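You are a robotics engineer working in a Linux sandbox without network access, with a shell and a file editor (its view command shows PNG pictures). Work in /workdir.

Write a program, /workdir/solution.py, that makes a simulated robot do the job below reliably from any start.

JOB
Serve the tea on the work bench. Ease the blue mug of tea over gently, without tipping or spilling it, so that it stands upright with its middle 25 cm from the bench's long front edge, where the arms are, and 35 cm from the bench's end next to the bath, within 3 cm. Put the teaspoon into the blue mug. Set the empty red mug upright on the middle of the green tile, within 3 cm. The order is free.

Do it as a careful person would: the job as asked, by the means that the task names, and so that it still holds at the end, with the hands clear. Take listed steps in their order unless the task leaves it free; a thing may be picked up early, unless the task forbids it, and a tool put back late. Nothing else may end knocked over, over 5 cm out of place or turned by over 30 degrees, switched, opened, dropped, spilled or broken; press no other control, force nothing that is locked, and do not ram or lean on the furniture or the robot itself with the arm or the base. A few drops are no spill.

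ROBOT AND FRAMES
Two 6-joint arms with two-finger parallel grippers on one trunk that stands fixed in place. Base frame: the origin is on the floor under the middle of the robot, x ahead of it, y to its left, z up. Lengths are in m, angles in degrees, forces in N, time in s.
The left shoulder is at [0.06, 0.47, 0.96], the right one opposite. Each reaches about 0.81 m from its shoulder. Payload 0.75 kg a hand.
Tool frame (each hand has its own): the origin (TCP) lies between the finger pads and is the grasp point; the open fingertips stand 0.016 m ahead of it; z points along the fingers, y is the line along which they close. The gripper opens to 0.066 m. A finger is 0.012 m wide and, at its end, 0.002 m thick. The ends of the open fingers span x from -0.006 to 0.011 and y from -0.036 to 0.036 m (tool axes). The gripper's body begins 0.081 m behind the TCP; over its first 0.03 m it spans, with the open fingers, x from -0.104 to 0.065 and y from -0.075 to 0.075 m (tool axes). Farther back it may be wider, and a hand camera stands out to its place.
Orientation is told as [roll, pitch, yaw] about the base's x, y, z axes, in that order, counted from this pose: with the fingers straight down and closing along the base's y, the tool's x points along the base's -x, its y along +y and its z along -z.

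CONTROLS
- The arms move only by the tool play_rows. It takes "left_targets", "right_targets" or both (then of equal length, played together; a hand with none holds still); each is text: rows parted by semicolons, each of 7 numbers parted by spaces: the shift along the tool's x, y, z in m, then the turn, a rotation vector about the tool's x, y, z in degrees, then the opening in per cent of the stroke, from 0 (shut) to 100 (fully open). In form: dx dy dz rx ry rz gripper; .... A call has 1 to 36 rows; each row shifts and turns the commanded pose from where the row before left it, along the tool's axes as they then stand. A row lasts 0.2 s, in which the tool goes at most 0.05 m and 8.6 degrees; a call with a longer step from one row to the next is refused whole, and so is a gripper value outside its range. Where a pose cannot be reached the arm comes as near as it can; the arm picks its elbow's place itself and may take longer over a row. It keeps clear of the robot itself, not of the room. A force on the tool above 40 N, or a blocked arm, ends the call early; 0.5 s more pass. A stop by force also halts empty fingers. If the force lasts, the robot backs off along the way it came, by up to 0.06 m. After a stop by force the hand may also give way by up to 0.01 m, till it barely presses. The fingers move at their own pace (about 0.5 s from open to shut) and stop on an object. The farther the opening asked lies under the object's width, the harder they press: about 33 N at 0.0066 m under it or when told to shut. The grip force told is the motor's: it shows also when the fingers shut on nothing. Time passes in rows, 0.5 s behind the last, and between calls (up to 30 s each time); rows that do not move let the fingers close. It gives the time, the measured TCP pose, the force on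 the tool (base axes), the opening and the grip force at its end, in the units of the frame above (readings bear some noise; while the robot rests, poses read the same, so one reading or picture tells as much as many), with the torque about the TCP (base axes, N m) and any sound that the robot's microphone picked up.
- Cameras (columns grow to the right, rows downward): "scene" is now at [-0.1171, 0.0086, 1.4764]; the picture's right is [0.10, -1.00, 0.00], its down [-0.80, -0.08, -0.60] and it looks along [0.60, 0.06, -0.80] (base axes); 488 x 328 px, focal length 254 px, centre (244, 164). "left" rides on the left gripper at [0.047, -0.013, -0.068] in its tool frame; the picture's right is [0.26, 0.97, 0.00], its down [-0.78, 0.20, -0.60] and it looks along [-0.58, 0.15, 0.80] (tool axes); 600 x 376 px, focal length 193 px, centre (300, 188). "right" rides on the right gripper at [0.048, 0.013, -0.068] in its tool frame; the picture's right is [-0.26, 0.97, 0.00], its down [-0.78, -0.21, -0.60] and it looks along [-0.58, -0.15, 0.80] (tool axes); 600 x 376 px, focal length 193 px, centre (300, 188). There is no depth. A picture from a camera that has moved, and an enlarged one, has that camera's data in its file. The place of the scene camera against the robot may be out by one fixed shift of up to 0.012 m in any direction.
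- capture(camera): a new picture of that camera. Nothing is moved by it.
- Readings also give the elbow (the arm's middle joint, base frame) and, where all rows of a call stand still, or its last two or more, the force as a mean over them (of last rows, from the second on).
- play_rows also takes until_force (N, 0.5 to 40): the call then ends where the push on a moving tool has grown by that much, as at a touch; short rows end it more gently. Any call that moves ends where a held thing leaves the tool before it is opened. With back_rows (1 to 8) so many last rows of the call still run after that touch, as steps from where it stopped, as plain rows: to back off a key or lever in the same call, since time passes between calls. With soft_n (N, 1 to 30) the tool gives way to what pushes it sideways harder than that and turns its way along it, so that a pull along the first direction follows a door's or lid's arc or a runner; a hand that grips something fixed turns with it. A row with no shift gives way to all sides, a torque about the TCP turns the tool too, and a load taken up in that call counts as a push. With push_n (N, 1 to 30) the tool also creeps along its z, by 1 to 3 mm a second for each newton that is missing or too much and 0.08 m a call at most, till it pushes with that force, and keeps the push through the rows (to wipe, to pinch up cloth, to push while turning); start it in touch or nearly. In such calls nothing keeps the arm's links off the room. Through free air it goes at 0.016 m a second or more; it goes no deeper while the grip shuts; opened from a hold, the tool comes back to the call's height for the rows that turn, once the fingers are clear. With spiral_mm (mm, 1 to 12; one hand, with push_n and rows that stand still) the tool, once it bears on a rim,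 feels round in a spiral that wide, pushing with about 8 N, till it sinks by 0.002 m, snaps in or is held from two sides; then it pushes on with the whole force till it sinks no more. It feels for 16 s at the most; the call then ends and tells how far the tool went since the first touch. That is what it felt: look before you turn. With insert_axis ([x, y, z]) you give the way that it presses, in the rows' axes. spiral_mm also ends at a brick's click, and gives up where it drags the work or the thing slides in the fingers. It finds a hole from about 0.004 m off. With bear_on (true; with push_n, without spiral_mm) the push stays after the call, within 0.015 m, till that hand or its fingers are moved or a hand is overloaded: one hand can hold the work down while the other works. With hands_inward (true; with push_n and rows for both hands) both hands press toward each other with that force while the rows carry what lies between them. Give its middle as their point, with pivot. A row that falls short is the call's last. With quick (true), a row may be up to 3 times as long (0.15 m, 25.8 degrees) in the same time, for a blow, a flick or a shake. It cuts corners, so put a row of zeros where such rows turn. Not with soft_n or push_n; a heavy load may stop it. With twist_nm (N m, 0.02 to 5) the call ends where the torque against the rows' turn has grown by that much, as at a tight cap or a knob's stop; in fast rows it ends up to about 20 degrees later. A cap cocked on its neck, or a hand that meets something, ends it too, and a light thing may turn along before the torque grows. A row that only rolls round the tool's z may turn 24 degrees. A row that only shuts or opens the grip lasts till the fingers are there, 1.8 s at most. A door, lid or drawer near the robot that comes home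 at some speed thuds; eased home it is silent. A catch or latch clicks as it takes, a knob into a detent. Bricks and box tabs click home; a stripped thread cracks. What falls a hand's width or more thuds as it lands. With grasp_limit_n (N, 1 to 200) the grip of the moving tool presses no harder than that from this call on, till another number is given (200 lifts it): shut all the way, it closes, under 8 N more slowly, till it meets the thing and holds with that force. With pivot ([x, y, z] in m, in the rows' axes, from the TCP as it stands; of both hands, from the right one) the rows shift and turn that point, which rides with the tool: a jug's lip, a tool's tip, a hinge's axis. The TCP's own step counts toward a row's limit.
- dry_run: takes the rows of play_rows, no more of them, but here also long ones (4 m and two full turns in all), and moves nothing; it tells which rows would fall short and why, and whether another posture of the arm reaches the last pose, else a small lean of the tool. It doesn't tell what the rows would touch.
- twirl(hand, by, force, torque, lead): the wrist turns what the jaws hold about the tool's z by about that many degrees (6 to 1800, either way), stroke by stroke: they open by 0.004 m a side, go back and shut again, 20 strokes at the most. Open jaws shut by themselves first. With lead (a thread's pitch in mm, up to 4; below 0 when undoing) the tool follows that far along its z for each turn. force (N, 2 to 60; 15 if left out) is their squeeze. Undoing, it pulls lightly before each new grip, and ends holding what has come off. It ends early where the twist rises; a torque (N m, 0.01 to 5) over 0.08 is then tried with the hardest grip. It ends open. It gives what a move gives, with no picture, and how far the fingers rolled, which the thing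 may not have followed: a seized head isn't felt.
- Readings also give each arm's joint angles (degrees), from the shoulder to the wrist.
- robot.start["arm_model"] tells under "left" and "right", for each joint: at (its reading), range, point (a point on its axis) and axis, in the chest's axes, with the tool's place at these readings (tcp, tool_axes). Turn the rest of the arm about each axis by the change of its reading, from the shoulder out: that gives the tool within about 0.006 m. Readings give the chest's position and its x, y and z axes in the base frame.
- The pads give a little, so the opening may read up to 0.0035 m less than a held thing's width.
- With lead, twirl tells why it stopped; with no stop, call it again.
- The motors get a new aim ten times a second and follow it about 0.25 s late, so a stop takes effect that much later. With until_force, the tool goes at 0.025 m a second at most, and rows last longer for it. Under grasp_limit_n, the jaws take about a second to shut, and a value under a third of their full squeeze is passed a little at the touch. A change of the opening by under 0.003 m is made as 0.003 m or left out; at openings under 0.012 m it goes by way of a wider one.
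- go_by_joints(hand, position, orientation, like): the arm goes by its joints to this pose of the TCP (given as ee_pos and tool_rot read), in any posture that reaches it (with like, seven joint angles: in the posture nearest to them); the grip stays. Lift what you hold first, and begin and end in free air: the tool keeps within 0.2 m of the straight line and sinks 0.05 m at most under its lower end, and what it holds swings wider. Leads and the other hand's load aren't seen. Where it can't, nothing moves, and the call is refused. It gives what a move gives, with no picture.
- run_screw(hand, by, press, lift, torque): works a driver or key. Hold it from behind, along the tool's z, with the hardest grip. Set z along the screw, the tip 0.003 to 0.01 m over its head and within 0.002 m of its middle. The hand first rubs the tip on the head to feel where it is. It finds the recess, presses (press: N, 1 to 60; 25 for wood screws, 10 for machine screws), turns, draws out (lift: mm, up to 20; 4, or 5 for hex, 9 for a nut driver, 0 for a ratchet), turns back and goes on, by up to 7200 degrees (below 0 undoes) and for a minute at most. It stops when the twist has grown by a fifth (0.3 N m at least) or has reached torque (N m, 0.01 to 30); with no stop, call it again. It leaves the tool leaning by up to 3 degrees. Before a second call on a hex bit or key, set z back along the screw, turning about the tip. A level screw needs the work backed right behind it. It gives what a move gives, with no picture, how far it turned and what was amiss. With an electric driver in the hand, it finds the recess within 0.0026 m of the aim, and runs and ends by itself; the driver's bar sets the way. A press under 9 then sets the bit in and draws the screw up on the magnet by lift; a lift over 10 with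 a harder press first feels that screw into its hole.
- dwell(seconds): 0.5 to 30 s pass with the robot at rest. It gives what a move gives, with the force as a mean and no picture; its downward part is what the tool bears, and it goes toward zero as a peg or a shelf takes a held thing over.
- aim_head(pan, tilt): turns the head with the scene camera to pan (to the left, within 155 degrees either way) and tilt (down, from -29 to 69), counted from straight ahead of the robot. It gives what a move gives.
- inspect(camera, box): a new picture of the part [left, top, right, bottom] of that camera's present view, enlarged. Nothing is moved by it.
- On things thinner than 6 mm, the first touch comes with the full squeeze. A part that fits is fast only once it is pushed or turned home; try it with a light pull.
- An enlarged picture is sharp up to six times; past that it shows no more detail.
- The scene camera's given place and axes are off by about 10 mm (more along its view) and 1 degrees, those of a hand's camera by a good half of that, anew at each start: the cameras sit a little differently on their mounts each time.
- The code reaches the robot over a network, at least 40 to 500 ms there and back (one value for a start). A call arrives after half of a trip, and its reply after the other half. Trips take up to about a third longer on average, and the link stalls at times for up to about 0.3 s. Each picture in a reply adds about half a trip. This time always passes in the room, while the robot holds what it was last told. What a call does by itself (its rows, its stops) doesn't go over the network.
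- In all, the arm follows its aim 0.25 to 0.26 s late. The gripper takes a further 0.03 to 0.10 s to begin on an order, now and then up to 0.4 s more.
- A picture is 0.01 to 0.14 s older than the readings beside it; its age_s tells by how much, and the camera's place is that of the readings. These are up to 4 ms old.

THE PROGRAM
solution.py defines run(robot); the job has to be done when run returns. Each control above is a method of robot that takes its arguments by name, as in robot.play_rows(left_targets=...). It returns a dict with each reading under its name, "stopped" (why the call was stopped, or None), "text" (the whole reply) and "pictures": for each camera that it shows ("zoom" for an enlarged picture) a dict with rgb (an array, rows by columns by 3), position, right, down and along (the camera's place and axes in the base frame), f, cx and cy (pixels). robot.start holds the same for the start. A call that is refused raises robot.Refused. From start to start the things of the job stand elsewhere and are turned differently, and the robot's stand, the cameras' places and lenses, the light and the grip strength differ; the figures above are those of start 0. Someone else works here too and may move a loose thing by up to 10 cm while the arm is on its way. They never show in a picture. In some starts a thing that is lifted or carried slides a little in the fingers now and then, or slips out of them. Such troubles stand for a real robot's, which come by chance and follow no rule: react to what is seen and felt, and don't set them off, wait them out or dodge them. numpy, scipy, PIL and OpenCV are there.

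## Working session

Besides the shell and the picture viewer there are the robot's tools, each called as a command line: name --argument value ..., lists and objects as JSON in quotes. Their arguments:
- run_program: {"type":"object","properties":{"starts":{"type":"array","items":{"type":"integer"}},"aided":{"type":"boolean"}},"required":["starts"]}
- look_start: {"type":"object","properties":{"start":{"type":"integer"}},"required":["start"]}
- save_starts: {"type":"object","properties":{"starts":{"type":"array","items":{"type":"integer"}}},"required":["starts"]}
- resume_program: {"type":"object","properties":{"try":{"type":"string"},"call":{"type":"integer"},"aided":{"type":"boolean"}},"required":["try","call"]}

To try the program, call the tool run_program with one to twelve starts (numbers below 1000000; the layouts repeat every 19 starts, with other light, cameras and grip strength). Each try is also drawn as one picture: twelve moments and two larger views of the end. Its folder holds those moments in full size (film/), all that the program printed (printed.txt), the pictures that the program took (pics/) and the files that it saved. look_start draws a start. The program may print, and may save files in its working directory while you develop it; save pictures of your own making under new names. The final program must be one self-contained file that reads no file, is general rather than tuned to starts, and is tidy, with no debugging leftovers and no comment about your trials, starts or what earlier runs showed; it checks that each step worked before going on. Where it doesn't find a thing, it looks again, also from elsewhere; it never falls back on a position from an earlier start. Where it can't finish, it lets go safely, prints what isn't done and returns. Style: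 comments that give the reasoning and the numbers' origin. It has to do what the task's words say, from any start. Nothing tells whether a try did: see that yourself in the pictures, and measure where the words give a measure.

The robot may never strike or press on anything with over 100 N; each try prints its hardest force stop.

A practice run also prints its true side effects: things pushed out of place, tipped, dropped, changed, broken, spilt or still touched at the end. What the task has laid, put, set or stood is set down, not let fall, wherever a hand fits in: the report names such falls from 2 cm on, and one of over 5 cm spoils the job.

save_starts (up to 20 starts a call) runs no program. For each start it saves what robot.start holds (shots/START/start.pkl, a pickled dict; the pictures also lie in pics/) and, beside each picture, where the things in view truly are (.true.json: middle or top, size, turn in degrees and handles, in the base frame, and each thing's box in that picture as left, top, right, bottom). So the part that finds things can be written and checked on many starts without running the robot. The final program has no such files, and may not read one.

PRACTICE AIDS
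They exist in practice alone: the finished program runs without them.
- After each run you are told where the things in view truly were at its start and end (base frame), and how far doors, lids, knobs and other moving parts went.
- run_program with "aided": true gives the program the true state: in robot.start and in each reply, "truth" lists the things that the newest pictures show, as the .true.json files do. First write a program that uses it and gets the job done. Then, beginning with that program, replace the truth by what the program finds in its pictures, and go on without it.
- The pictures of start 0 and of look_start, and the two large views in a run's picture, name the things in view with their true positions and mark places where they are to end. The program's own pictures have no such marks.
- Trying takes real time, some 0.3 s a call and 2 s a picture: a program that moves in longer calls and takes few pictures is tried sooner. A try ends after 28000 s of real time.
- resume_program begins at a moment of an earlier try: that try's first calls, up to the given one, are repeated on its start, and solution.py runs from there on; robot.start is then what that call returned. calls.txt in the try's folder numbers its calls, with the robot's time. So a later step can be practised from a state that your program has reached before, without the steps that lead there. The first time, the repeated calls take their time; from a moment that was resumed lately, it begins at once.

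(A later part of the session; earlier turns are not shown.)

```bash
cd /workdir; for s in 1 5; do echo == $s; grep -E "STATE|SETBACK|PLAN|stopped in" runs/009_start$s/printed.txt | cut -c1-150; done; grep -B7 -m2 SETBACK runs/009_start5/printed.txt | cut -c1-150;  grep -A5 -B2 -m2 "stopped in" runs/009_start1/printed.txt | cut -c1-150; ls runs/009_start0/pics/*zoom.png | tail -12
```

```text
== 1
STATE: red off 0.187 blue off 0.097 set_red
   PLAN red left (np.float64(-25.23451384854325), -1, 15) gap 0.078 (array([0.532 , 0.1362, 0.867 ]), np.float64(-10.395676378374219), 0)
   left t 51.8 17 rows aim [0.5115 0.1233 0.9375] lag [-0. -1. 13.] [ 0.3  0.2 -0.2] F [-2.3, 1.4, -1.0] w 0.0038 stopped in row 8 (left hand): the fo
STATE: red off 0.005 blue off 0.097 ease_blue
   PLAN blue right (np.float64(-178.0), 40) gap 0.071 (array([ 0.5083, -0.1481,  0.86  ]), 0, 0)
STATE: red off 0.005 blue off 0.019 ease_blue
   PLAN blue right (np.float64(-156.0), 40) gap 0.056 (array([ 0.5076, -0.1451,  0.86  ]), 0, 0)
STATE: red off 0.005 blue off 0.013 give_spoon
   PLAN spoon 0.04594389301902582 (0, 5)
   right t 181.2 19 rows aim [ 0.3618 -0.2468  0.8597] lag [ 3. -2. 16.] [ 0.9  0.4 -0.2] F [-0.1, 0.9, -1.5] w 0.0255 stopped in row 13 (right hand):
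SETBACK the right camera does not recognise the bench
STATE: red off 0.005 blue off 0.013 give_spoon
   PLAN spoon 0.04602365889281235 (0, 5)
   right t 217.7 19 rows aim [ 0.361  -0.2466  0.8615] lag [ 4. -3. 14.] [0.9 0.5 0.2] F [1.1, -0.3, 1.0] w 0.0247 stopped in row 16 (right hand): the
SETBACK the right camera does not recognise the bench
STATE: red off 0.005 blue off 0.013 give_spoon
   PLAN spoon 0.04580045732504927 (0, 5)
   right t 253.3 19 rows aim [ 0.3597 -0.2486  0.861 ] lag [ 5. -1. 15.] [1.3 1.2 0.3] F [1.5, -0.4, -2.5] w 0.0251 stopped in row 14 (right hand): th
SETBACK the right camera does not recognise the bench
STATE: red off 0.005 blue off 0.013 give_spoon
   PLAN spoon 0.045740636183293173 (0, 5)
   right t 288.6 19 rows aim [ 0.359  -0.2481  0.8608] lag [ 7. -0. 15.] [1.2 1.4 0.4] F [1.4, -0.3, 0.4] w 0.0251 stopped in row 13 (right hand): the
SETBACK the right camera does not recognise the bench
STATE: red off 0.005 blue off 0.013 give_spoon
   PLAN spoon 0.045889929380169475 (0, 5)
   right t 324.3 19 rows aim [ 0.3553 -0.2495  0.8611] lag [10.  0. 15.] [1.6 2.5 0.5] F [1.0, 0.4, 1.6] w 0.0251 stopped in row 14 (right hand): the 
SETBACK the right camera does not recognise the bench
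STATE: red off 0.005 blue off 0.013 give_spoon
   PLAN spoon 0.045838661253702714 (0, 5)
   right t 360.1 19 rows aim [ 0.3546 -0.2516  0.8611] lag [12.  2. 15.] [2.1 3.4 0.4] F [2.3, 0.0, 1.0] w 0.0251 stopped in row 14 (right hand): the 
SETBACK the right camera does not recognise the bench
STATE: red off 0.005 blue off 0.013 give_spoon
   PLAN spoon 0.045914144780432986 (0, 5)
   right t 395.4 19 rows aim [ 0.3505 -0.2516  0.8614] lag [15.  4. 15.] [2.4 4.3 0.3] F [1.1, 0.0, 0.8] w 0.0251 stopped in row 14 (right hand): the 
SETBACK the right camera does not recognise the bench
== 5
STATE: red off 0.159 blue off 0.179 set_red
   PLAN red left (np.float64(-38.70791942035592), 1, 15) gap 0.049 (array([0.5306, 0.2669, 0.867 ]), np.float64(14.80036427267325), 0)
   left t 42.8 17 rows aim [0.5471 0.2841 0.9401] lag [-2.  1. 12.] [0.6 0.4 0. ] F [-16.7, 6.9, -5.9] w 0.0051 stopped in row 12 (left hand): the for
STATE: red off 0.024 blue off 0.179 set_red
   PLAN red left (np.float64(-23.194411852695744), 1, 15) gap 0.083 (array([0.5312, 0.2669, 0.867 ]), np.float64(-0.6872361324972474), 0)
SETBACK the red is not where it was
STATE: red off 0.024 blue off 0.179 set_red
   PLAN red left (np.float64(-23.246445602143687), 1, 15) gap 0.083 (array([0.5312, 0.2669, 0.867 ]), np.float64(-0.6343438788981075), 0)
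SETBACK the red is not where it was
STATE: red off 0.024 blue off 0.179 set_red
   PLAN red left (np.float64(-23.153425598249463), 1, 15) gap 0.083 (array([0.5312, 0.2669, 0.867 ]), np.float64(-0.7275292367832833), 0)
SETBACK the red is not where it was
STATE: red off 0.024 blue off 0.179 set_red
   PLAN red left (np.float64(-23.149076280512705), 1, 15) gap 0.083 (array([0.5311, 0.2669, 0.867 ]), np.float64(-0.7384756111807178), 0)
   left t 122.0 17 rows aim [0.5461 0.2842 0.9644] lag [ 0.  1. -4.] [ 0.6  2.4 -0.4] F [0.0, -0.2, -0.5] w 0.0049 stopped in row 4 (left hand): the f
STATE: red off 0.024 blue off 0.179 set_red
   PLAN red left (np.float64(-23.13192184292428), 1, 15) gap 0.083 (array([0.5311, 0.2671, 0.867 ]), np.float64(-0.7527944344160744), 0)
STATE: red off 0.023 blue off 0.179 set_red
   PLAN red left (np.float64(-23.41110457446822), 1, 15) gap 0.082 (array([0.5311, 0.2674, 0.867 ]), np.float64(-0.4740465117454278), 0)
STATE: red off 0.022 blue off 0.179 set_red
   PLAN red left (np.float64(-23.41461445041533), 1, 15) gap 0.082 (array([0.531 , 0.2676, 0.867 ]), np.float64(-0.4723700434201419), 0)
STATE: red off 0.020 blue off 0.179 set_red
   PLAN red left (np.float64(-23.447673854387276), 1, 15) gap 0.081 (array([0.531 , 0.2676, 0.867 ]), np.float64(-0.43941081091469414), 0)
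STATE: red off 0.007 blue off 0.179 ease_blue
   PLAN blue left (np.float64(-180.0), 40) gap 0.041 (array([ 0.4601, -0.0684,  0.86  ]), -30, 0)
   grain 220 of 227
   left true [0.5365 0.3077 1.032 ] offset [ 5.7 16.  -2.5] twist [1.1 0.5 1.3]
   red mug [ 0.536   0.266   0.8671 -0.2086 -0.3314] score 0.32 handle -164 0.33
   left t 63.5 2 rows aim [0.5301 0.2886 1.0132] lag [1. 1. 8.] [ 0.8 -0.3 -0.1] F [2.8, -0.2, 6.1] w 0.0659 
   grain 222 of 228
   left true [0.5364 0.3059 1.0186] offset [ 5.7 16.1 -2.7] twist [1.1 0.5 1.2]
   red mug [ 0.4926  0.2148  0.867  -0.2614 -0.2535] score 0.16 handle 84 0.19
SETBACK the red is not where it was
--
   left t 76.6 2 rows aim [0.53   0.2894 1.0518] lag [-4.  2.  5.] [ 0.5  0.5 -0.3] F [-12.9, 5.1, -3.8] w 0.0659 
   grain 230 of 241
   left true [0.5329 0.3068 1.0551] offset [ 6.7 15.5 -1.7] twist [1.  0.3 1.4]
   left t 78.6 2 rows aim [0.5304 0.2895 1.0276] lag [0. 1. 5.] [ 0.5  0.2 -0.3] F [6.4, -1.6, 5.4] w 0.0659 
   grain 220 of 227
   left true [0.5366 0.3059 1.0308] offset [ 6.  15.6 -2.2] twist [1.1 0.5 1.2]
   red mug [0.494  0.2149 0.867  0.2154 0.0846] score 0.14 handle 84 0.12
SETBACK the red is not where it was
   left t 48.1 3 rows aim [0.5124 0.1219 0.9589] lag [ 0. -0.  4.] [ 0.3  0.1 -0.5] F [3.0, -1.9, 4.6] w 0.0038 
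   left t 49.2 1 rows aim [0.5115 0.1233 0.9535] lag [-0. -1.  1.] [ 0.3  0.3 -0.3] F [5.5, -3.7, 3.2] w 0.0038 
   left t 51.8 17 rows aim [0.5115 0.1233 0.9375] lag [-0. -1. 13.] [ 0.3  0.2 -0.2] F [-2.3, 1.4, -1.0] w 0.0038 stopped in row 8 (left hand): the fo
   down
   grain 24 of 29
   left true [0.515  0.1072 0.9515] offset [  3.9 -15.1   1.1] twist [ 0.5  1.6 -2.2]
   red mug [ 0.5359  0.1379  0.8676 -0.0461  1.7693] score 0.36 handle 166 0.22
   left t 55.2 5 rows aim [0.5115 0.1233 0.9507] lag [-1. -1. -0.] [ 0.5  0.4 -0.3] F [1.6, -1.5, 2.0] w 0.0277 
--
   right true [ 0.3652 -0.267   0.897 ] offset [ -1.6 -17.5  -1.2] twist [ 1.2 -0.3 -5.9]
   right t 177.6 5 rows aim [ 0.3618 -0.2468  0.8777] lag [ 2. -2.  7.] [ 0.8  0.3 -0.3] F [3.1, 3.1, 6.7] w 0.0255 
   right t 181.2 19 rows aim [ 0.3618 -0.2468  0.8597] lag [ 3. -2. 16.] [ 0.9  0.4 -0.2] F [-0.1, 0.9, -1.5] w 0.0255 stopped in row 13 (right hand):
   touched
SETBACK the right camera does not recognise the bench
   right t 184.4 6 rows aim [ 0.3698 -0.2487  0.9408] lag [ -3.  -5. -11.] [-0.4 -2.  -0. ] F [-1.0, -0.5, -10.0] w 0.0255 
   right t 186.1 4 rows aim [ 0.3671 -0.2535  1.0512] lag [  2.  -3. -10.] [-0.1 -1.7 -0.1] F [-1.7, -0.4, -7.9] w 0.0255 
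   right t 191.8 24 rows aim [ 0.28 -0.5   1.16] lag [ 5. -8. -7.] [-1.1  1.7 -0.2] F [0.7, 1.2, -10.0] w 0.0661 
runs/009_start0/pics/111_zoom.png
runs/009_start0/pics/134_zoom.png
runs/009_start0/pics/139_zoom.png
runs/009_start0/pics/144_zoom.png
runs/009_start0/pics/147_zoom.png
runs/009_start0/pics/152_zoom.png
runs/009_start0/pics/153_zoom.png
runs/009_start0/pics/154_zoom.png
runs/009_start0/pics/155_zoom.png
runs/009_start0/pics/156_zoom.png
runs/009_start0/pics/157_zoom.png
runs/009_start0/pics/159_zoom.png
```

```bash
cd /workdir; cat dev/build.sh; wc -l src/*; cat src/a_head.py src/b_vision.py
```

```text
cd /workdir/src; cat a_head.py b_vision.py c_hand.py d_job.py > ../solution.py; cd ..; python3 -c "import solution"
   89 src/a_head.py
  353 src/b_vision.py
  199 src/c_hand.py
  351 src/d_job.py
  992 total
"""Serve the tea: red mug onto the tile, blue mug to its place, teaspoon into the blue mug."""

import copy
import itertools
from collections import namedtuple
from functools import partial

import cv2
import numpy as np
from scipy.ndimage import gaussian_filter1d
from scipy.optimize import least_squares, minimize
from scipy.spatial.transform import Rotation

BENCH = 0.86
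TILE_SIDE, TILE_TOP = 0.15, BENCH + 0.007
MUG_RADIUS, MUG_HEIGHT = 0.039, 0.095
HANDLE = np.array([(.048, .082), (.056, .083), (.066, .078), (.072, .068), (.0735, .055),
                   (.071, .042), (.063, .028), (.052, .019)])
SPOON = np.array([(-.070, .0030, .002), (-.060, .0042, .002), (-.040, .0035, .003),
                  (-.025, .0030, .005), (.000, .0023, .009), (.018, .0023, .012),
                  (.026, .0070, .012), (.034, .0120, .012), (.045, .0145, .012),
                  (.056, .0125, .012), (.065, .0075, .012), (.070, .0010, .012)])
FAR_CORNER = (0.75, 0.6)
UP = np.array([0.0, 0.0, 1.0])


def turn(axis, degrees):
    return Rotation.from_euler(axis, degrees, degrees=True).as_matrix()


def heading(degrees):
    """Level unit vector(s) at that angle from the base's x."""
    a = np.radians(degrees)
    return np.stack([np.cos(a), np.sin(a), 0 * a], -1)


def bearing(vector):
    return np.degrees(np.arctan2(vector[1], vector[0]))


def wrap(degrees):
    return (degrees + 180) % 360 - 180


def apart(a, b):
    """Distance as seen from above."""
    return np.linalg.norm(np.asarray(a)[..., :2] - np.asarray(b)[..., :2], axis=-1)


def points(x, y, z):
    return np.stack(np.broadcast_arrays(x, y, z), -1).astype(float)


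def ramp(value, low, high):
    return np.clip((value - low) / (high - low), 0, 1).astype(np.float32)


def note(*what):  # DEV
    with np.printoptions(precision=4, suppress=True, linewidth=200):  # DEV
        print('  ', *what)  # DEV


class Setback(Exception):
    """A step did not work out; the hand withdraws and the bench is looked over anew."""


class Mug(namedtuple('Mug', 'at yaw handle_seen')):
    """`at` is the middle of its foot, `yaw` the bearing of its handle."""

    def gap(self, where):
        side = np.minimum(apart(where, self.at) - MUG_RADIUS, apart(where, self.at + 0.06 * heading(self.yaw)) - 0.018)
        return np.maximum(side, where[..., 2] - self.at[2] - MUG_HEIGHT)


class Tile(namedtuple('Tile', 'at yaw')):
    def gap(self, where):
        beyond = np.abs((where - self.at) @ turn('z', self.yaw))[..., :2] - TILE_SIDE / 2
        side = np.linalg.norm(np.maximum(beyond, 0), axis=-1) + np.minimum(beyond.max(-1), 0)
        return np.maximum(side, where[..., 2] - TILE_TOP)


class Spoon(namedtuple('Spoon', 'at yaw')):
    """`at` is on the bench under its middle, `yaw` the bearing of its bowl."""

    def gap(self, where):
        u = np.linspace(-0.07, 0.07, 15)
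        side = apart(where[..., None, :], self.at + u[:, None] * heading(self.yaw)) - np.interp(u, *SPOON.T[:2])
        return np.maximum(side.min(-1), where[..., 2] - BENCH - 0.015)


# ------------------------------------------------------------------ pictures

class View:
    """A picture with its pinhole camera."""

    WOOD = np.array([200, 155, 95], np.float32)

    def __init__(self, picture):
        self.position = np.array(picture['position'], float)
        self.axes = np.array([picture['right'], picture['down'], picture['along']], float).T
        self.f = picture['f']
        self.centre = np.array([picture['cx'], picture['cy']], float)
        rgb = picture['rgb'].astype(np.float32)
        r, g, b = np.moveaxis(rgb, -1, 0)
        wood = (r > 1.25 * b) & (g > 0.6 * r) & (g < r) & (r > 0.5 * np.percentile(r, 90))
        if wood.mean() > 0.03:
            rgb *= self.WOOD / np.median(rgb[wood], axis=0)
        self.rgb = rgb

    def moved(self, change):
        """The same picture with the camera shifted by change[:3] and turned by change[3:6]."""
        view = copy.copy(self)
        view.position = self.position + change[:3]
        view.axes = Rotation.from_rotvec(change[3:6], degrees=True).as_matrix() @ self.axes
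        return view

    def pixels(self, where):
        local = (where - self.position) @ self.axes
        return self.centre + self.f * local[..., :2] / np.maximum(local[..., 2:], 1e-3)

    def on_bench(self, px, height=BENCH):
        ray = np.concatenate([(px - self.centre) / self.f, np.ones_like(px[..., :1])], -1) @ self.axes.T
        return self.position + ray * (height - self.position[2]) / ray[..., 2:]

    def edges(self, where, along):
        """Pixels and outward normals of outline points that run anticlockwise along `along`."""
        px = self.pixels(where)
        tangent = self.pixels(where + 1e-4 * along) - px
        tangent /= np.linalg.norm(tangent, axis=-1, keepdims=True) + 1e-12
        return px, tangent[..., ::-1] * [-1, 1]

    def colour(self, name):
        """How much each pixel has that colour, from 0 to 1."""
        r, g, b = np.moveaxis(self.rgb, -1, 0)
        if name == 'red':
            return ramp((r - g) / (r + g + 10), 0.19, 0.40)
        if name == 'blue':
            return ramp((b - r) / (r + b + 10), -0.14, 0.08)
        if name == 'green':
            return ramp((g - r) / (r + g + 10), -0.05, 0.05) * ramp(g, 30, 70)
        return (ramp((r - b) / (r + b + 10), 0.12, 0.28) * ramp((r - g) / (r + g + 10), 0.02, 0.07)
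                * ramp((r - g) / (r + g + 10), 0.30, 0.22) * ramp(r, 90, 170))


def sample(image, px, outside=np.nan):
    """The image at the pixels px, whose centres lie at +0.5."""
    flat = np.clip(px.reshape(-1, 2) - 0.5, -9, 9999).astype(np.float32)
    count = len(flat)
    flat = np.resize(flat, (-(-count // 1024), 1024, 2))     # remap takes no side over 32767
    values = cv2.remap(image, flat, None, cv2.INTER_LINEAR, borderValue=(outside,) * 4)
    return values.reshape(-1, *image.shape[2:])[:count].reshape(px.shape[:-1] + image.shape[2:])


def contrast(inside, px, out, depths):
    """How much more `inside` is just within an outline than just outside, per outline point."""
    return np.mean([np.nan_to_num(sample(inside, px - d * out) - sample(inside, px + d * out))
                    for d in depths], axis=0)


def fit_outlines(parts, guess, spread, reaches):
    """Adjust parameters till outlines lie on the borders of their colours."""
    x = guess = np.array(guess, float)
    for reach in reaches:
        offsets = np.arange(-reach, reach + 0.1, 0.25)
        borders = []
        for inside, outline in parts:
            px, out = outline(x)
            step = contrast(inside, px + out * offsets[:, None, None], out, (0.6, 1.2, 1.8))
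            borders.append((px + out * offsets[step.argmax(0), None], out, ramp(step.max(0), 0.2, 0.6)))
        px, out, trust = map(np.concatenate, zip(*borders))

        def misses(x):
            return ((np.concatenate([outline(x)[0] for _, outline in parts]) - px) * out).sum(-1)

        for _ in range(2):
            weight = np.sqrt(trust) / (1 + (misses(x) / (0.5 * reach)) ** 2)
            x = least_squares(lambda x: np.r_[weight * misses(x), (x - guess) / spread], x, x_scale=spread).x
    return x, [contrast(inside, *outline(x), (1.5, 3)).mean() for inside, outline in parts]


def bench_grid(low, high, step):
    x, y = np.meshgrid(np.arange(low[0], high[0], step), np.arange(low[1], high[1], step), indexing='ij')
    return points(x, y, BENCH)


def from_above(view, image, grid):
    return sample(image, view.pixels(grid), outside=0)


# ------------------------------------------------------------------ things in pictures

def mug_outline(view, foot, lean=(0, 0)):
    """The border of the mug's coloured wall: near half of the rim, both sides, near half of the foot."""
    foot = np.asarray(foot, float)[..., None, :]
    axes = Rotation.from_rotvec([*lean, 0], degrees=True).as_matrix()
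    eye = (view.position - foot) @ axes
    facing = np.degrees(np.arctan2(eye[..., 1], eye[..., 0]))
    half = np.degrees(np.arccos(np.minimum(MUG_RADIUS / apart(eye, 0 * eye), 1)))
    arc, side, one = np.linspace(-0.9, 0.9, 20), np.linspace(0.008, 0.09, 12), np.ones(12)
    angle = facing + half * np.r_[arc, arc, one, -one]
    radius = np.r_[np.full(20, MUG_RADIUS - 0.0015), np.full(44, MUG_RADIUS)]
    height = np.r_[np.full(20, 0.001), np.full(20, MUG_HEIGHT - 0.001), side, side]
    where = heading(angle) * radius[:, None] + UP * height[:, None]
    along = heading(angle + 90) * np.repeat([1, -1, 0], [20, 20, 24])[:, None] + UP * np.r_[np.zeros(40), one, -one][:, None]
    return view.edges(foot + where @ axes.T, along @ axes.T)


def handle_bearing(view, inside, foot):
    """The bearing at which the most of a handle shows beyond the mug's wall, and how well it shows."""
    angles = np.arange(0, 360, 2.0)
    where = foot + heading(angles)[:, None] * HANDLE[:, :1] + UP * HANDLE[:, 1:]
    ring = foot + heading(angles) * MUG_RADIUS
    hull = cv2.convexHull(view.pixels(np.r_[ring, ring + UP * MUG_HEIGHT]).astype(np.int32))
    beyond = 1 - cv2.dilate(cv2.fillConvexPoly(np.zeros_like(inside), hull, 1), np.ones((5, 5)))
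    score = sample((inside - 0.3) * beyond, view.pixels(where), outside=0).mean(1)
    score = gaussian_filter1d(score, 2, mode='wrap') + 0.1 * gaussian_filter1d(score, 15, mode='wrap')
    return wrap(angles[score.argmax()]), score.max()


def find_mug(view, colour, low, high, tile, least):
    inside = view.colour(colour)

    def match(feet):
        px, out = mug_outline(view, feet)
        millimetre = view.f / np.linalg.norm(feet - view.position, axis=1)[:, None, None] / 1000
        return contrast(inside, px, out * millimetre, (2, 4, 7)).mean(1)

    feet = bench_grid(low, high, 0.005).reshape(-1, 3)
    feet = feet[sample(cv2.dilate(inside, np.ones((25, 25))), view.pixels(feet + UP * 0.05), outside=0) > 0.5]
    if not len(feet):
        return None
    feet[tile.gap(feet) < 0, 2] = TILE_TOP
    x, _ = fit_outlines([(inside, lambda x: mug_outline(view, x[:3], x[3:]))],
                        [*feet[match(feet).argmax()], 0, 0], [0.05, 0.05, 0.001, 1, 1], (10, 6, 4, 3))
    score = match(x[None, :3])[0]
    note(colour, 'mug', x, 'score %.2f' % score, 'handle %.0f %.2f' % handle_bearing(view, inside, x[:3]))
    if score < least:
        return None
    return Mug(x[:3], *handle_bearing(view, inside, x[:3]))


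def tile_outline(view, middle, yaw):
    sides = yaw + np.repeat([0, 90, 180, 270], 16)
    along = heading(sides + 90)
    where = (heading(sides) + along * np.tile(np.linspace(-0.93, 0.93, 16), 4)[:, None]) * (TILE_SIDE / 2 - 0.001)
    return view.edges(where + points(middle[..., :1], middle[..., 1:2], TILE_TOP), along)


def find_tile(view, low, high):
    green = view.colour('green')
    grid = bench_grid(low, high, 0.005)
    share = cv2.blur(from_above(view, green, grid), (25, 25))
    middles = grid[share > max(0.2, 0.6 * share.max())]
    if not len(middles):
        return None
    yaws = np.arange(0, 90, 5)
    match = np.array([contrast(green, *tile_outline(view, middles, yaw), (3, 7)).mean(1) for yaw in yaws])
    i, j = np.unravel_index(match.argmax(), match.shape)
    x, (score,) = fit_outlines([(green, lambda x: tile_outline(view, x[:2], x[2]))],
                               [*middles[j, :2], yaws[i]], [0.1, 0.1, 20], (8, 5, 3))
    note('tile', x, 'score %.2f' % score)
    return Tile(points(x[0], x[1], TILE_TOP), x[2]) if score > 0.3 else None


def bench_edge(view, wood, axis, span, across):
    """Pixels on the edge at which the bench top begins along the base's x (axis 0) or y (axis 1)."""
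    at, slope, run = np.meshgrid(np.arange(*span, 0.001), np.arange(-0.07, 0.071, 0.005),
                                 np.linspace(*across, 50), indexing='ij')
    at = at + slope * (run - np.mean(across))

    def line(inward):
        return view.pixels(points(*(at + inward, run)[::1 - 2 * axis], BENCH))

    score = sum(sample(wood, line(d), 0) - sample(wood, line(-d), 0) for d in (0.001, 0.003, 0.008)).mean(-1)
    return line(0)[np.unravel_index(score.argmax(), score.shape)][[0, -1]]


def calibrate_scene(view):
    wood, green = view.colour('wood'), view.colour('green')
    front = bench_edge(view, wood, 0, (0.1, 0.42), (-0.3, 0.45))
    x0 = view.on_bench(front)[:, 0].mean()
    end = bench_edge(view, wood, 1, (-0.68, -0.25), (x0 + 0.02, 0.8))
    y0 = view.on_bench(end)[:, 1].mean()
    spread = np.array([1e-4, 1e-4, 0.02, 2, 2, 2, 0.1, 0.1, 0.1, 0.1, 20])

    def askew(x):
        seen = view.moved(x).on_bench
        return np.r_[np.r_[seen(front)[:, 0] - x[6], seen(end)[:, 1] - x[7]] / 0.001, x[:6] / spread[:6]]

    x = least_squares(askew, [0] * 6 + [x0, y0], x_scale=spread[:8]).x
    tile = find_tile(view.moved(x), x[6:] + 0.02, FAR_CORNER)
    if tile is None:
        return None
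    run = np.linspace(0.02, 1, 60)
    parts = [(green, lambda x: tile_outline(view.moved(x), x[8:10], x[10])),
             (wood, lambda x: view.moved(x).edges(points(x[6], x[7] + 0.9 * run, BENCH), heading(-90))),
             (wood, lambda x: view.moved(x).edges(points(x[6] + 0.5 * run, x[7], BENCH), heading(0)))]
    x, scores = fit_outlines(parts, [*x, *tile.at[:2], tile.yaw], spread, (6, 4, 3, 2))
    note('calibration', x, np.array(scores))
    return (x[:6], x[6:8]) if min(scores) > 0.35 else None


def stitch(pictures, f=800):
    """One large picture from enlarged parts of one view."""
    size = np.array(pictures[0]['rgb'].shape[1::-1])
    corners = np.array([(np.array([[0, 0], size]) - [p['cx'], p['cy']]) * f / p['f'] for p in pictures])
    low, high = corners[:, 0].min(0), corners[:, 1].max(0)
    whole = np.zeros((*(high - low).astype(int)[::-1], 3), np.uint8)
    for p, corner in zip(pictures, corners[:, 0]):
        scale = f / p['f']
        shift = corner - low + (scale - 1) / 2
        cv2.warpAffine(p['rgb'], np.c_[scale * np.eye(2), shift], whole.shape[1::-1], whole,
                       cv2.INTER_LINEAR, cv2.BORDER_TRANSPARENT)
    return dict(pictures[0], rgb=whole, f=f, cx=-low[0], cy=-low[1])


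def is_wood(rgb):
    r, g, b = np.moveaxis(rgb, -1, 0)
    return (r > 1.2 * b) & (g > 0.62 * r) & (g < 0.95 * r) & (r > 85)


def oddness(picture):
    """How much each pixel of a bench picture differs from the wood around it, from 0 to 1."""
    around = cv2.medianBlur(np.clip(picture, 0, 255).astype(np.uint8), 51).astype(np.float32)
    r, g, b = np.moveaxis(np.log((picture + 15) / (around + 15)), -1, 0)
    odd = ramp(np.sqrt((g / 1.0) ** 2 + ((r - g) / 0.13) ** 2 + ((g - b) / 0.3) ** 2), 0.3, 1.2)
    odd[cv2.erode(is_wood(around).astype(np.uint8), np.ones((17, 17))) == 0] = 0.4
    return odd


def spoon_probe():
    """Points on the spoon (weight above 0) and on the bare bench around it (below 0), in its own axes."""
    u = np.linspace(-0.068, 0.068, 46)
    half, height = np.interp(u, SPOON[:, 0], SPOON[:, 1]), np.interp(u, SPOON[:, 0], SPOON[:, 2])
    on = [points(u, k * half, height) for k in (-0.7, 0, 0.7)]
    off = [points(u, k * (half + gap), height) for k in (-1, 1) for gap in (0.003, 0.007)]
    off += [points(k * np.linspace(0.072, 0.080, 5), v, z) for k, z in ((-1, 0.002), (1, 0.012)) for v in (-0.003, 0, 0.003)]
    on, off = np.concatenate(on), np.concatenate(off)
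    return np.r_[on, off], np.r_[np.full(len(on), 1 / len(on)), np.full(len(off), -1 / len(off))]


def find_spoon(view, low, high):
    step = 0.001
    low = np.array(low) - 0.08
    grid = bench_grid(low, np.array(high) + 0.08, step) + 0.006 * UP
    odd = oddness(from_above(view, view.rgb, grid))
    probe, weight = spoon_probe()
    coarse = cv2.GaussianBlur(odd, (0, 0), 1.0)[::2, ::2]
    best = []
    for yaw in range(0, 360, 4):
        kernel = np.zeros((81, 81), np.float32)
        cell = np.rint((probe @ turn('z', yaw).T)[:, :2] / (2 * step)).astype(int) + 40
        np.add.at(kernel, tuple(cell.T), weight)
        match = cv2.matchTemplate(coarse, kernel, cv2.TM_CCORR)
        best.append((match.max(), *(low + 2 * step * (np.array(np.unravel_index(match.argmax(), match.shape)) + 40)), yaw))
    odd = cv2.GaussianBlur(odd, (0, 0), 0.8)

    def misfit(x):
        where = probe @ turn('z', x[2]).T + [x[0], x[1], BENCH]
        seen = view.on_bench(view.pixels(where), grid[0, 0, 2])
        return -weight @ sample(odd, ((seen[:, :2] - low) / step + 0.5)[:, ::-1], 0)

    start = np.array(max(best)[1:])
    fit = minimize(misfit, start, method='Nelder-Mead',
                   options=dict(initial_simplex=start + np.r_[np.zeros((1, 3)), np.diag([0.003, 0.003, 2])], xatol=1e-4, fatol=1e-4))
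    note('spoon', fit.x, 'score %.2f' % -fit.fun)
    return Spoon(points(*fit.x[:2], BENCH), fit.x[2]) if -fit.fun > 0.45 else None


class Grain:
    """The bench top's wood grain as seen from above, by which a hand camera finds its true place."""

    STEP, HALF = 0.001, 22

    def __init__(self, view, low, high):
        self.grid = bench_grid(low, high, self.STEP)
        self.pattern, _ = self.extract(view)

    def extract(self, view):
        rgb = from_above(view, view.rgb, self.grid)
        bare = cv2.erode(is_wood(rgb).astype(np.uint8), np.ones((7, 7)))
        level = np.log(rgb[..., 2] + 10)
        detail = cv2.GaussianBlur(level, (0, 0), 1.3) - cv2.GaussianBlur(level, (0, 0), 5)
        return np.clip(detail, -0.15, 0.15) * bare, bare

    def matches(self, view, reach):
        pattern, bare = self.extract(view)
        known, h = np.pad(self.pattern, reach), self.HALF
        pairs = []
        for i in range(h, pattern.shape[0] - h, 16):
            for j in range(h, pattern.shape[1] - h, 16):
                here = self.grid[i, j]
                if bare[i - h:i + h, j - h:j + h].mean() < 0.85 or apart(here, view.position) > 0.36:
                    continue
                match = cv2.matchTemplate(known[i - h:i + h + 2 * reach, j - h:j + h + 2 * reach],
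                                          pattern[i - h:i + h, j - h:j + h], cv2.TM_CCOEFF_NORMED)
                _, best, _, (v, u) = cv2.minMaxLoc(match)
                if best > 0.45:
                    pairs.append([*view.pixels(here), *(here + self.STEP * np.array([u - reach, v - reach, 0]))])
        pairs = np.reshape(pairs, (-1, 5))
        return pairs[:, :2], pairs[:, 2:]

    def correction(self, view):
        x, spread = np.zeros(6), np.array([0.02] * 3 + [4] * 3)
        rng = np.random.default_rng(0)
        for reach in (60, 20, 6):
            px, spots = self.matches(view.moved(x), reach)
            if len(px) < 10:
                return None

            def misses(x, some=slice(None)):
                return view.moved(x).pixels(spots[some]) - px[some]

            def solve(some):
                return least_squares(lambda x: np.r_[misses(x, some).ravel(), x / spread], x, x_scale=spread).x

            def agreeing(x):
                return np.linalg.norm(misses(x), axis=1) < 1.5 + reach / 30

            x = max([x] + [solve(rng.choice(len(px), 3, replace=False)) for _ in range(reach)], key=lambda x: agreeing(x).sum())
            for _ in range(2):
                x = solve(agreeing(x))
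        note('grain', agreeing(x).sum(), 'of', len(px))
        return x if agreeing(x).sum() >= max(12, len(px) / 2) else None


def finger_outline(view, shift):
    """The last 25 mm of both open fingers in the tool frame, for a camera that sits `shift` off its given place."""
    a, b = np.array([0.0085, 0.034, 0.016]), np.array([-0.0025, 0.034, 0.016])
    back, front = np.array([0.194, 0.464, -1]), np.array([-0.290, 0.071, -1])
    long, short = np.linspace(0.002, 0.025, 12)[:, None], np.linspace(0.15, 0.85, 12)[:, None]
    where = np.r_[a + long * back, a + short * (b - a), b + long * front]
    along, mirror = np.repeat([-back, b - a, front], 12, axis=0), np.array([1, -1, 1])
    return view.edges(np.r_[where, where * mirror] - shift[..., None, :], np.r_[along, -along * mirror])


def mount_shift(view, dark):
    shifts = np.stack(np.meshgrid(*[np.arange(-0.021, 0.022, 0.003)] * 3), -1).reshape(-1, 3)
    guess = shifts[contrast(dark, *finger_outline(view, shifts), (2, 5)).mean(1).argmax()]
    shift, (score,) = fit_outlines([(dark, lambda x: finger_outline(view, x))], guess, [0.01] * 3, (8, 5, 3))
    note('mount', shift, 'score %.2f' % score)
    return shift if score > 0.7 else None
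```

```bash
cd /workdir; cat src/c_hand.py
```

```text
# ------------------------------------------------------------------ hands

DOWN = np.diag([-1.0, 1.0, -1.0])
UPPER_ARM, FOREARM, WRIST_TO_TCP = 0.306, 0.300, 0.200
REACH = 0.585
STROKE = 0.066
CLEAR = BENCH + 0.19


class Pose(namedtuple('Pose', 'at axes')):
    def shifted(self, by):
        return Pose(self.at + by, self.axes)

    def backed(self, distance):
        return self.shifted(-distance * self.axes[:, 2])


def tool_pose(at, azimuth, lean):
    """Fingers leaning from straight down toward `azimuth`; at a lean above 0 the camera is underneath."""
    return Pose(np.array(at, float), turn('z', azimuth) @ turn('y', -lean) @ DOWN)


def rotation_between(a, b):
    return Rotation.from_matrix(a.T @ b).as_rotvec(degrees=True)


def between(a, b, share):
    turned = Rotation.from_rotvec(share * rotation_between(a.axes, b.axes), degrees=True).as_matrix()
    return Pose(a.at + share * (b.at - a.at), a.axes @ turned)


def room(poses, opening, things):
    """The least gap between the gripper at any of these poses and any of these things."""
    half = STROKE * opening / 200 + 0.002
    fingers = [(0.003 + x * (0.006 + 0.25 * back), y * (half + min(0.46 * back, 0.025)), 0.016 - back)
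               for back in (0, 0.025, 0.05, 0.075) for x in (-1, 1) for y in (-1, 1)]
    rail = [(x, y, -0.081) for x in (-0.035, 0, 0.035) for y in np.linspace(-0.075, 0.075, 7)]
    stalks = [(x, y, z) for x, z in ((-0.104, -0.081), (-0.07, -0.081), (0.065, -0.06)) for y in (-0.025, 0, 0.025)]
    where = np.array([pose.at + np.array(fingers + rail + stalks) @ pose.axes.T for pose in poses])
    return min([thing.gap(where).min() for thing in things], default=1)


class Hand:
    def __init__(self, robot, side):
        self.robot, self.side = robot, side
        sign = 1 if side == 'left' else -1
        self.shoulder = np.array([0.06, 0.47 * sign, 0.96])
        self.home = Pose(np.array([0.28, 0.5 * sign, 1.16]), DOWN)
        self.reply = robot.start
        self.aim, self.opening = self.read(), 100
        self.offset, self.twist = np.zeros(3), np.eye(3)
        view = View(robot.start['pictures'][side])
        self.camera = copy.copy(view)
        self.camera.position = (view.position - self.aim.at) @ self.aim.axes
        self.camera.axes = self.aim.axes.T @ view.axes
        self.brightest, self.calibrated = view.rgb.max(2), False

    def read(self):
        axes = Rotation.from_euler('xyz', self.reply[self.side + '_tool_rot'], degrees=True).as_matrix()
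        return Pose(np.array(self.reply[self.side + '_ee_pos']), axes @ DOWN)

    @property
    def pose(self):
        read = self.read()
        return Pose(read.at + self.offset, read.axes @ self.twist)

    @property
    def width(self):
        return self.reply[self.side + '_width']

    def as_read(self, pose):
        return Pose(pose.at - self.offset, pose.axes @ self.twist.T)

    def azimuth(self, where):
        return bearing(where - self.shoulder)

    def forearm_axes(self, pose):
        to_wrist = pose.backed(WRIST_TO_TCP).at - self.shoulder
        span = np.linalg.norm(to_wrist)
        bend = np.arccos(min((FOREARM ** 2 + span ** 2 - UPPER_ARM ** 2) / (2 * FOREARM * span), 1))
        return turn('z', bearing(to_wrist)) @ turn('y', np.degrees(np.arccos(to_wrist[2] / span) + bend))

    def wrist_angles(self, pose):
        return Rotation.from_matrix(self.forearm_axes(pose).T @ pose.axes).as_euler('ZYZ', degrees=True)

    def stretch(self, pose):
        return np.linalg.norm(self.as_read(pose).backed(WRIST_TO_TCP).at - self.shoulder)

    def reaches(self, poses):
        for pose in poses:
            if not 0.2 < self.stretch(pose) < REACH:
                return False
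            roll, bend, spin = self.wrist_angles(self.as_read(pose))
            if abs(roll) > 150 or not 18 < bend < 120 or abs(spin) > 168:
                return False
        return True

    def raised(self, pose):
        """The pose lifted clear of all things, and drawn in toward the shoulder if it is out of reach there."""
        pose = pose.shifted(max(CLEAR - pose.at[2], 0) * UP)
        while self.stretch(pose) > REACH:
            pose = pose.shifted(-0.005 * heading(self.azimuth(pose.backed(WRIST_TO_TCP).at)))
        return pose

    def play(self, aims, opening=None, **options):
        """One row per aim; the opening changes evenly along them. Returns why it stopped early, if it did."""
        openings = np.linspace(self.opening, self.opening if opening is None else opening, len(aims) + 1)[1:]
        for first in range(0, len(aims), 36):
            rows, at = [], self.aim
            for aim, percent in zip(aims[first:first + 36], openings[first:]):
                rows.append(' '.join('%.5f' % v for v in (*(aim.at - at.at) @ at.axes, *rotation_between(at.axes, aim.axes), percent)))
                at = aim
            self.reply = self.robot.play_rows(**{self.side + '_targets': ';'.join(rows)}, **options)
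            self.aim, self.opening = at, percent
            note(self.side, 't', self.reply['time_s'], len(rows), 'rows aim', at.at, 'lag', ((self.read().at - at.at) * 1000).round(), rotation_between(at.axes, self.read().axes).round(1), 'F', self.reply[self.side + '_wrist_force'], 'w', self.width, self.reply['stopped'] or '')
            if np.linalg.norm(self.read().at - at.at) > 0.025: note(self.reply['text'][:500])  # DEV
            stopped, read = self.reply['stopped'], self.read()
            if stopped and "row's line" in stopped:
                self.aim = min(aims, key=lambda aim: np.linalg.norm(aim.at - read.at))
            elif stopped or np.linalg.norm(read.at - at.at) > 0.035:
                self.aim = read
            if stopped:
                return stopped
        return None

    def line(self, aim, step):
        count = max(np.linalg.norm(aim.at - self.aim.at) / step, np.linalg.norm(rotation_between(self.aim.axes, aim.axes)) / 6)
        return [between(self.aim, aim, share) for share in np.linspace(0, 1, int(count) + 2)[1:]]

    def aim_for(self, pose):
        """The command that brings the hand to `pose` if it goes on trailing as it does now."""
        wanted, read = self.as_read(pose), self.read()
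        return Pose(self.aim.at + wanted.at - read.at, wanted.axes @ read.axes.T @ self.aim.axes)

    def must(self, stopped):
        if stopped:
            raise Setback(f'the {self.side} hand was stopped: {stopped}')

    def move(self, pose, step=0.015, opening=None, **options):
        self.must(self.play(self.line(self.aim_for(pose), step), opening, **options))

    def settle(self, pose, within=0.0035, tries=2):
        for _ in range(tries):
            if np.linalg.norm(self.pose.at - pose.at) < within and np.linalg.norm(rotation_between(self.pose.axes, pose.axes)) < 3:
                break
            self.move(pose, 0.006)

    def travel(self, pose, step=0.04, opening=None):
        """Through free air: straight, the wrist's joints turning evenly, so that none meets its stop."""
        a, b = self.aim, self.as_read(pose)
        start, end = self.wrist_angles(a), self.wrist_angles(b)
        forearms = [Pose(p.at, self.forearm_axes(p)) for p in (a, b)]
        for count in itertools.count(1):
            aims = []
            for share in np.linspace(0, 1, count + 1):
                at, forearm = between(*forearms, share)
                aims.append(Pose(at, forearm @ Rotation.from_euler('ZYZ', start + share * (end - start), degrees=True).as_matrix()))
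            if np.linalg.norm(b.at - a.at) < step * count and all(
                    np.linalg.norm(rotation_between(p.axes, q.axes)) < 200 * step for p, q in zip(aims, aims[1:])):
                break
        self.must(self.play(aims[1:], opening))

    def grip(self, opening, rows=3):
        self.play([self.aim] * rows, opening)
        self.must(self.play([self.aim] * 2))

    def touch_down(self, depth, force):
        """Sink by `depth` at most, a millimetre a row, till something bears the hand."""
        return self.play(self.line(self.aim.shifted(-depth * UP), 0.001), until_force=force)

    def withdraw(self):
        if self.pose.at[2] < CLEAR - 0.02:
            if self.opening < 30:
                self.grip(36, rows=4)
            self.play(self.line(self.as_read(self.pose.backed(0.065)), 0.012))
            self.play(self.line(self.as_read(self.raised(self.pose)), 0.03))
        self.twist = np.eye(3)
        self.travel(self.home.shifted(self.offset), opening=100)

    def look(self, grain):
        """A picture whose camera is placed by the bench's grain; this also tells where the hand truly is."""
        view = View(self.robot.capture(camera=self.side)['pictures'][self.side])
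        if not self.calibrated and self.opening == 100:
            self.brightest = np.maximum(self.brightest, view.rgb.max(2))
            shift = mount_shift(self.camera, ramp(self.brightest, 170, 70))
            if shift is not None:
                self.camera.position, self.calibrated = self.camera.position + shift, True
        pose = self.pose
        view.position, view.axes = pose.at + pose.axes @ self.camera.position, pose.axes @ self.camera.axes
        change = grain.correction(view)
        if change is None:
            raise Setback(f'the {self.side} camera does not recognise the bench')
        view = view.moved(change)
        axes, read = view.axes @ self.camera.axes.T, self.read()
        self.offset, self.twist = view.position - axes @ self.camera.position - read.at, read.axes.T @ axes
        note(self.side, 'true', self.pose.at, 'offset', (self.offset * 1000).round(1), 'twist', Rotation.from_matrix(axes @ read.axes.T).as_rotvec(degrees=True).round(1))
        return view
```

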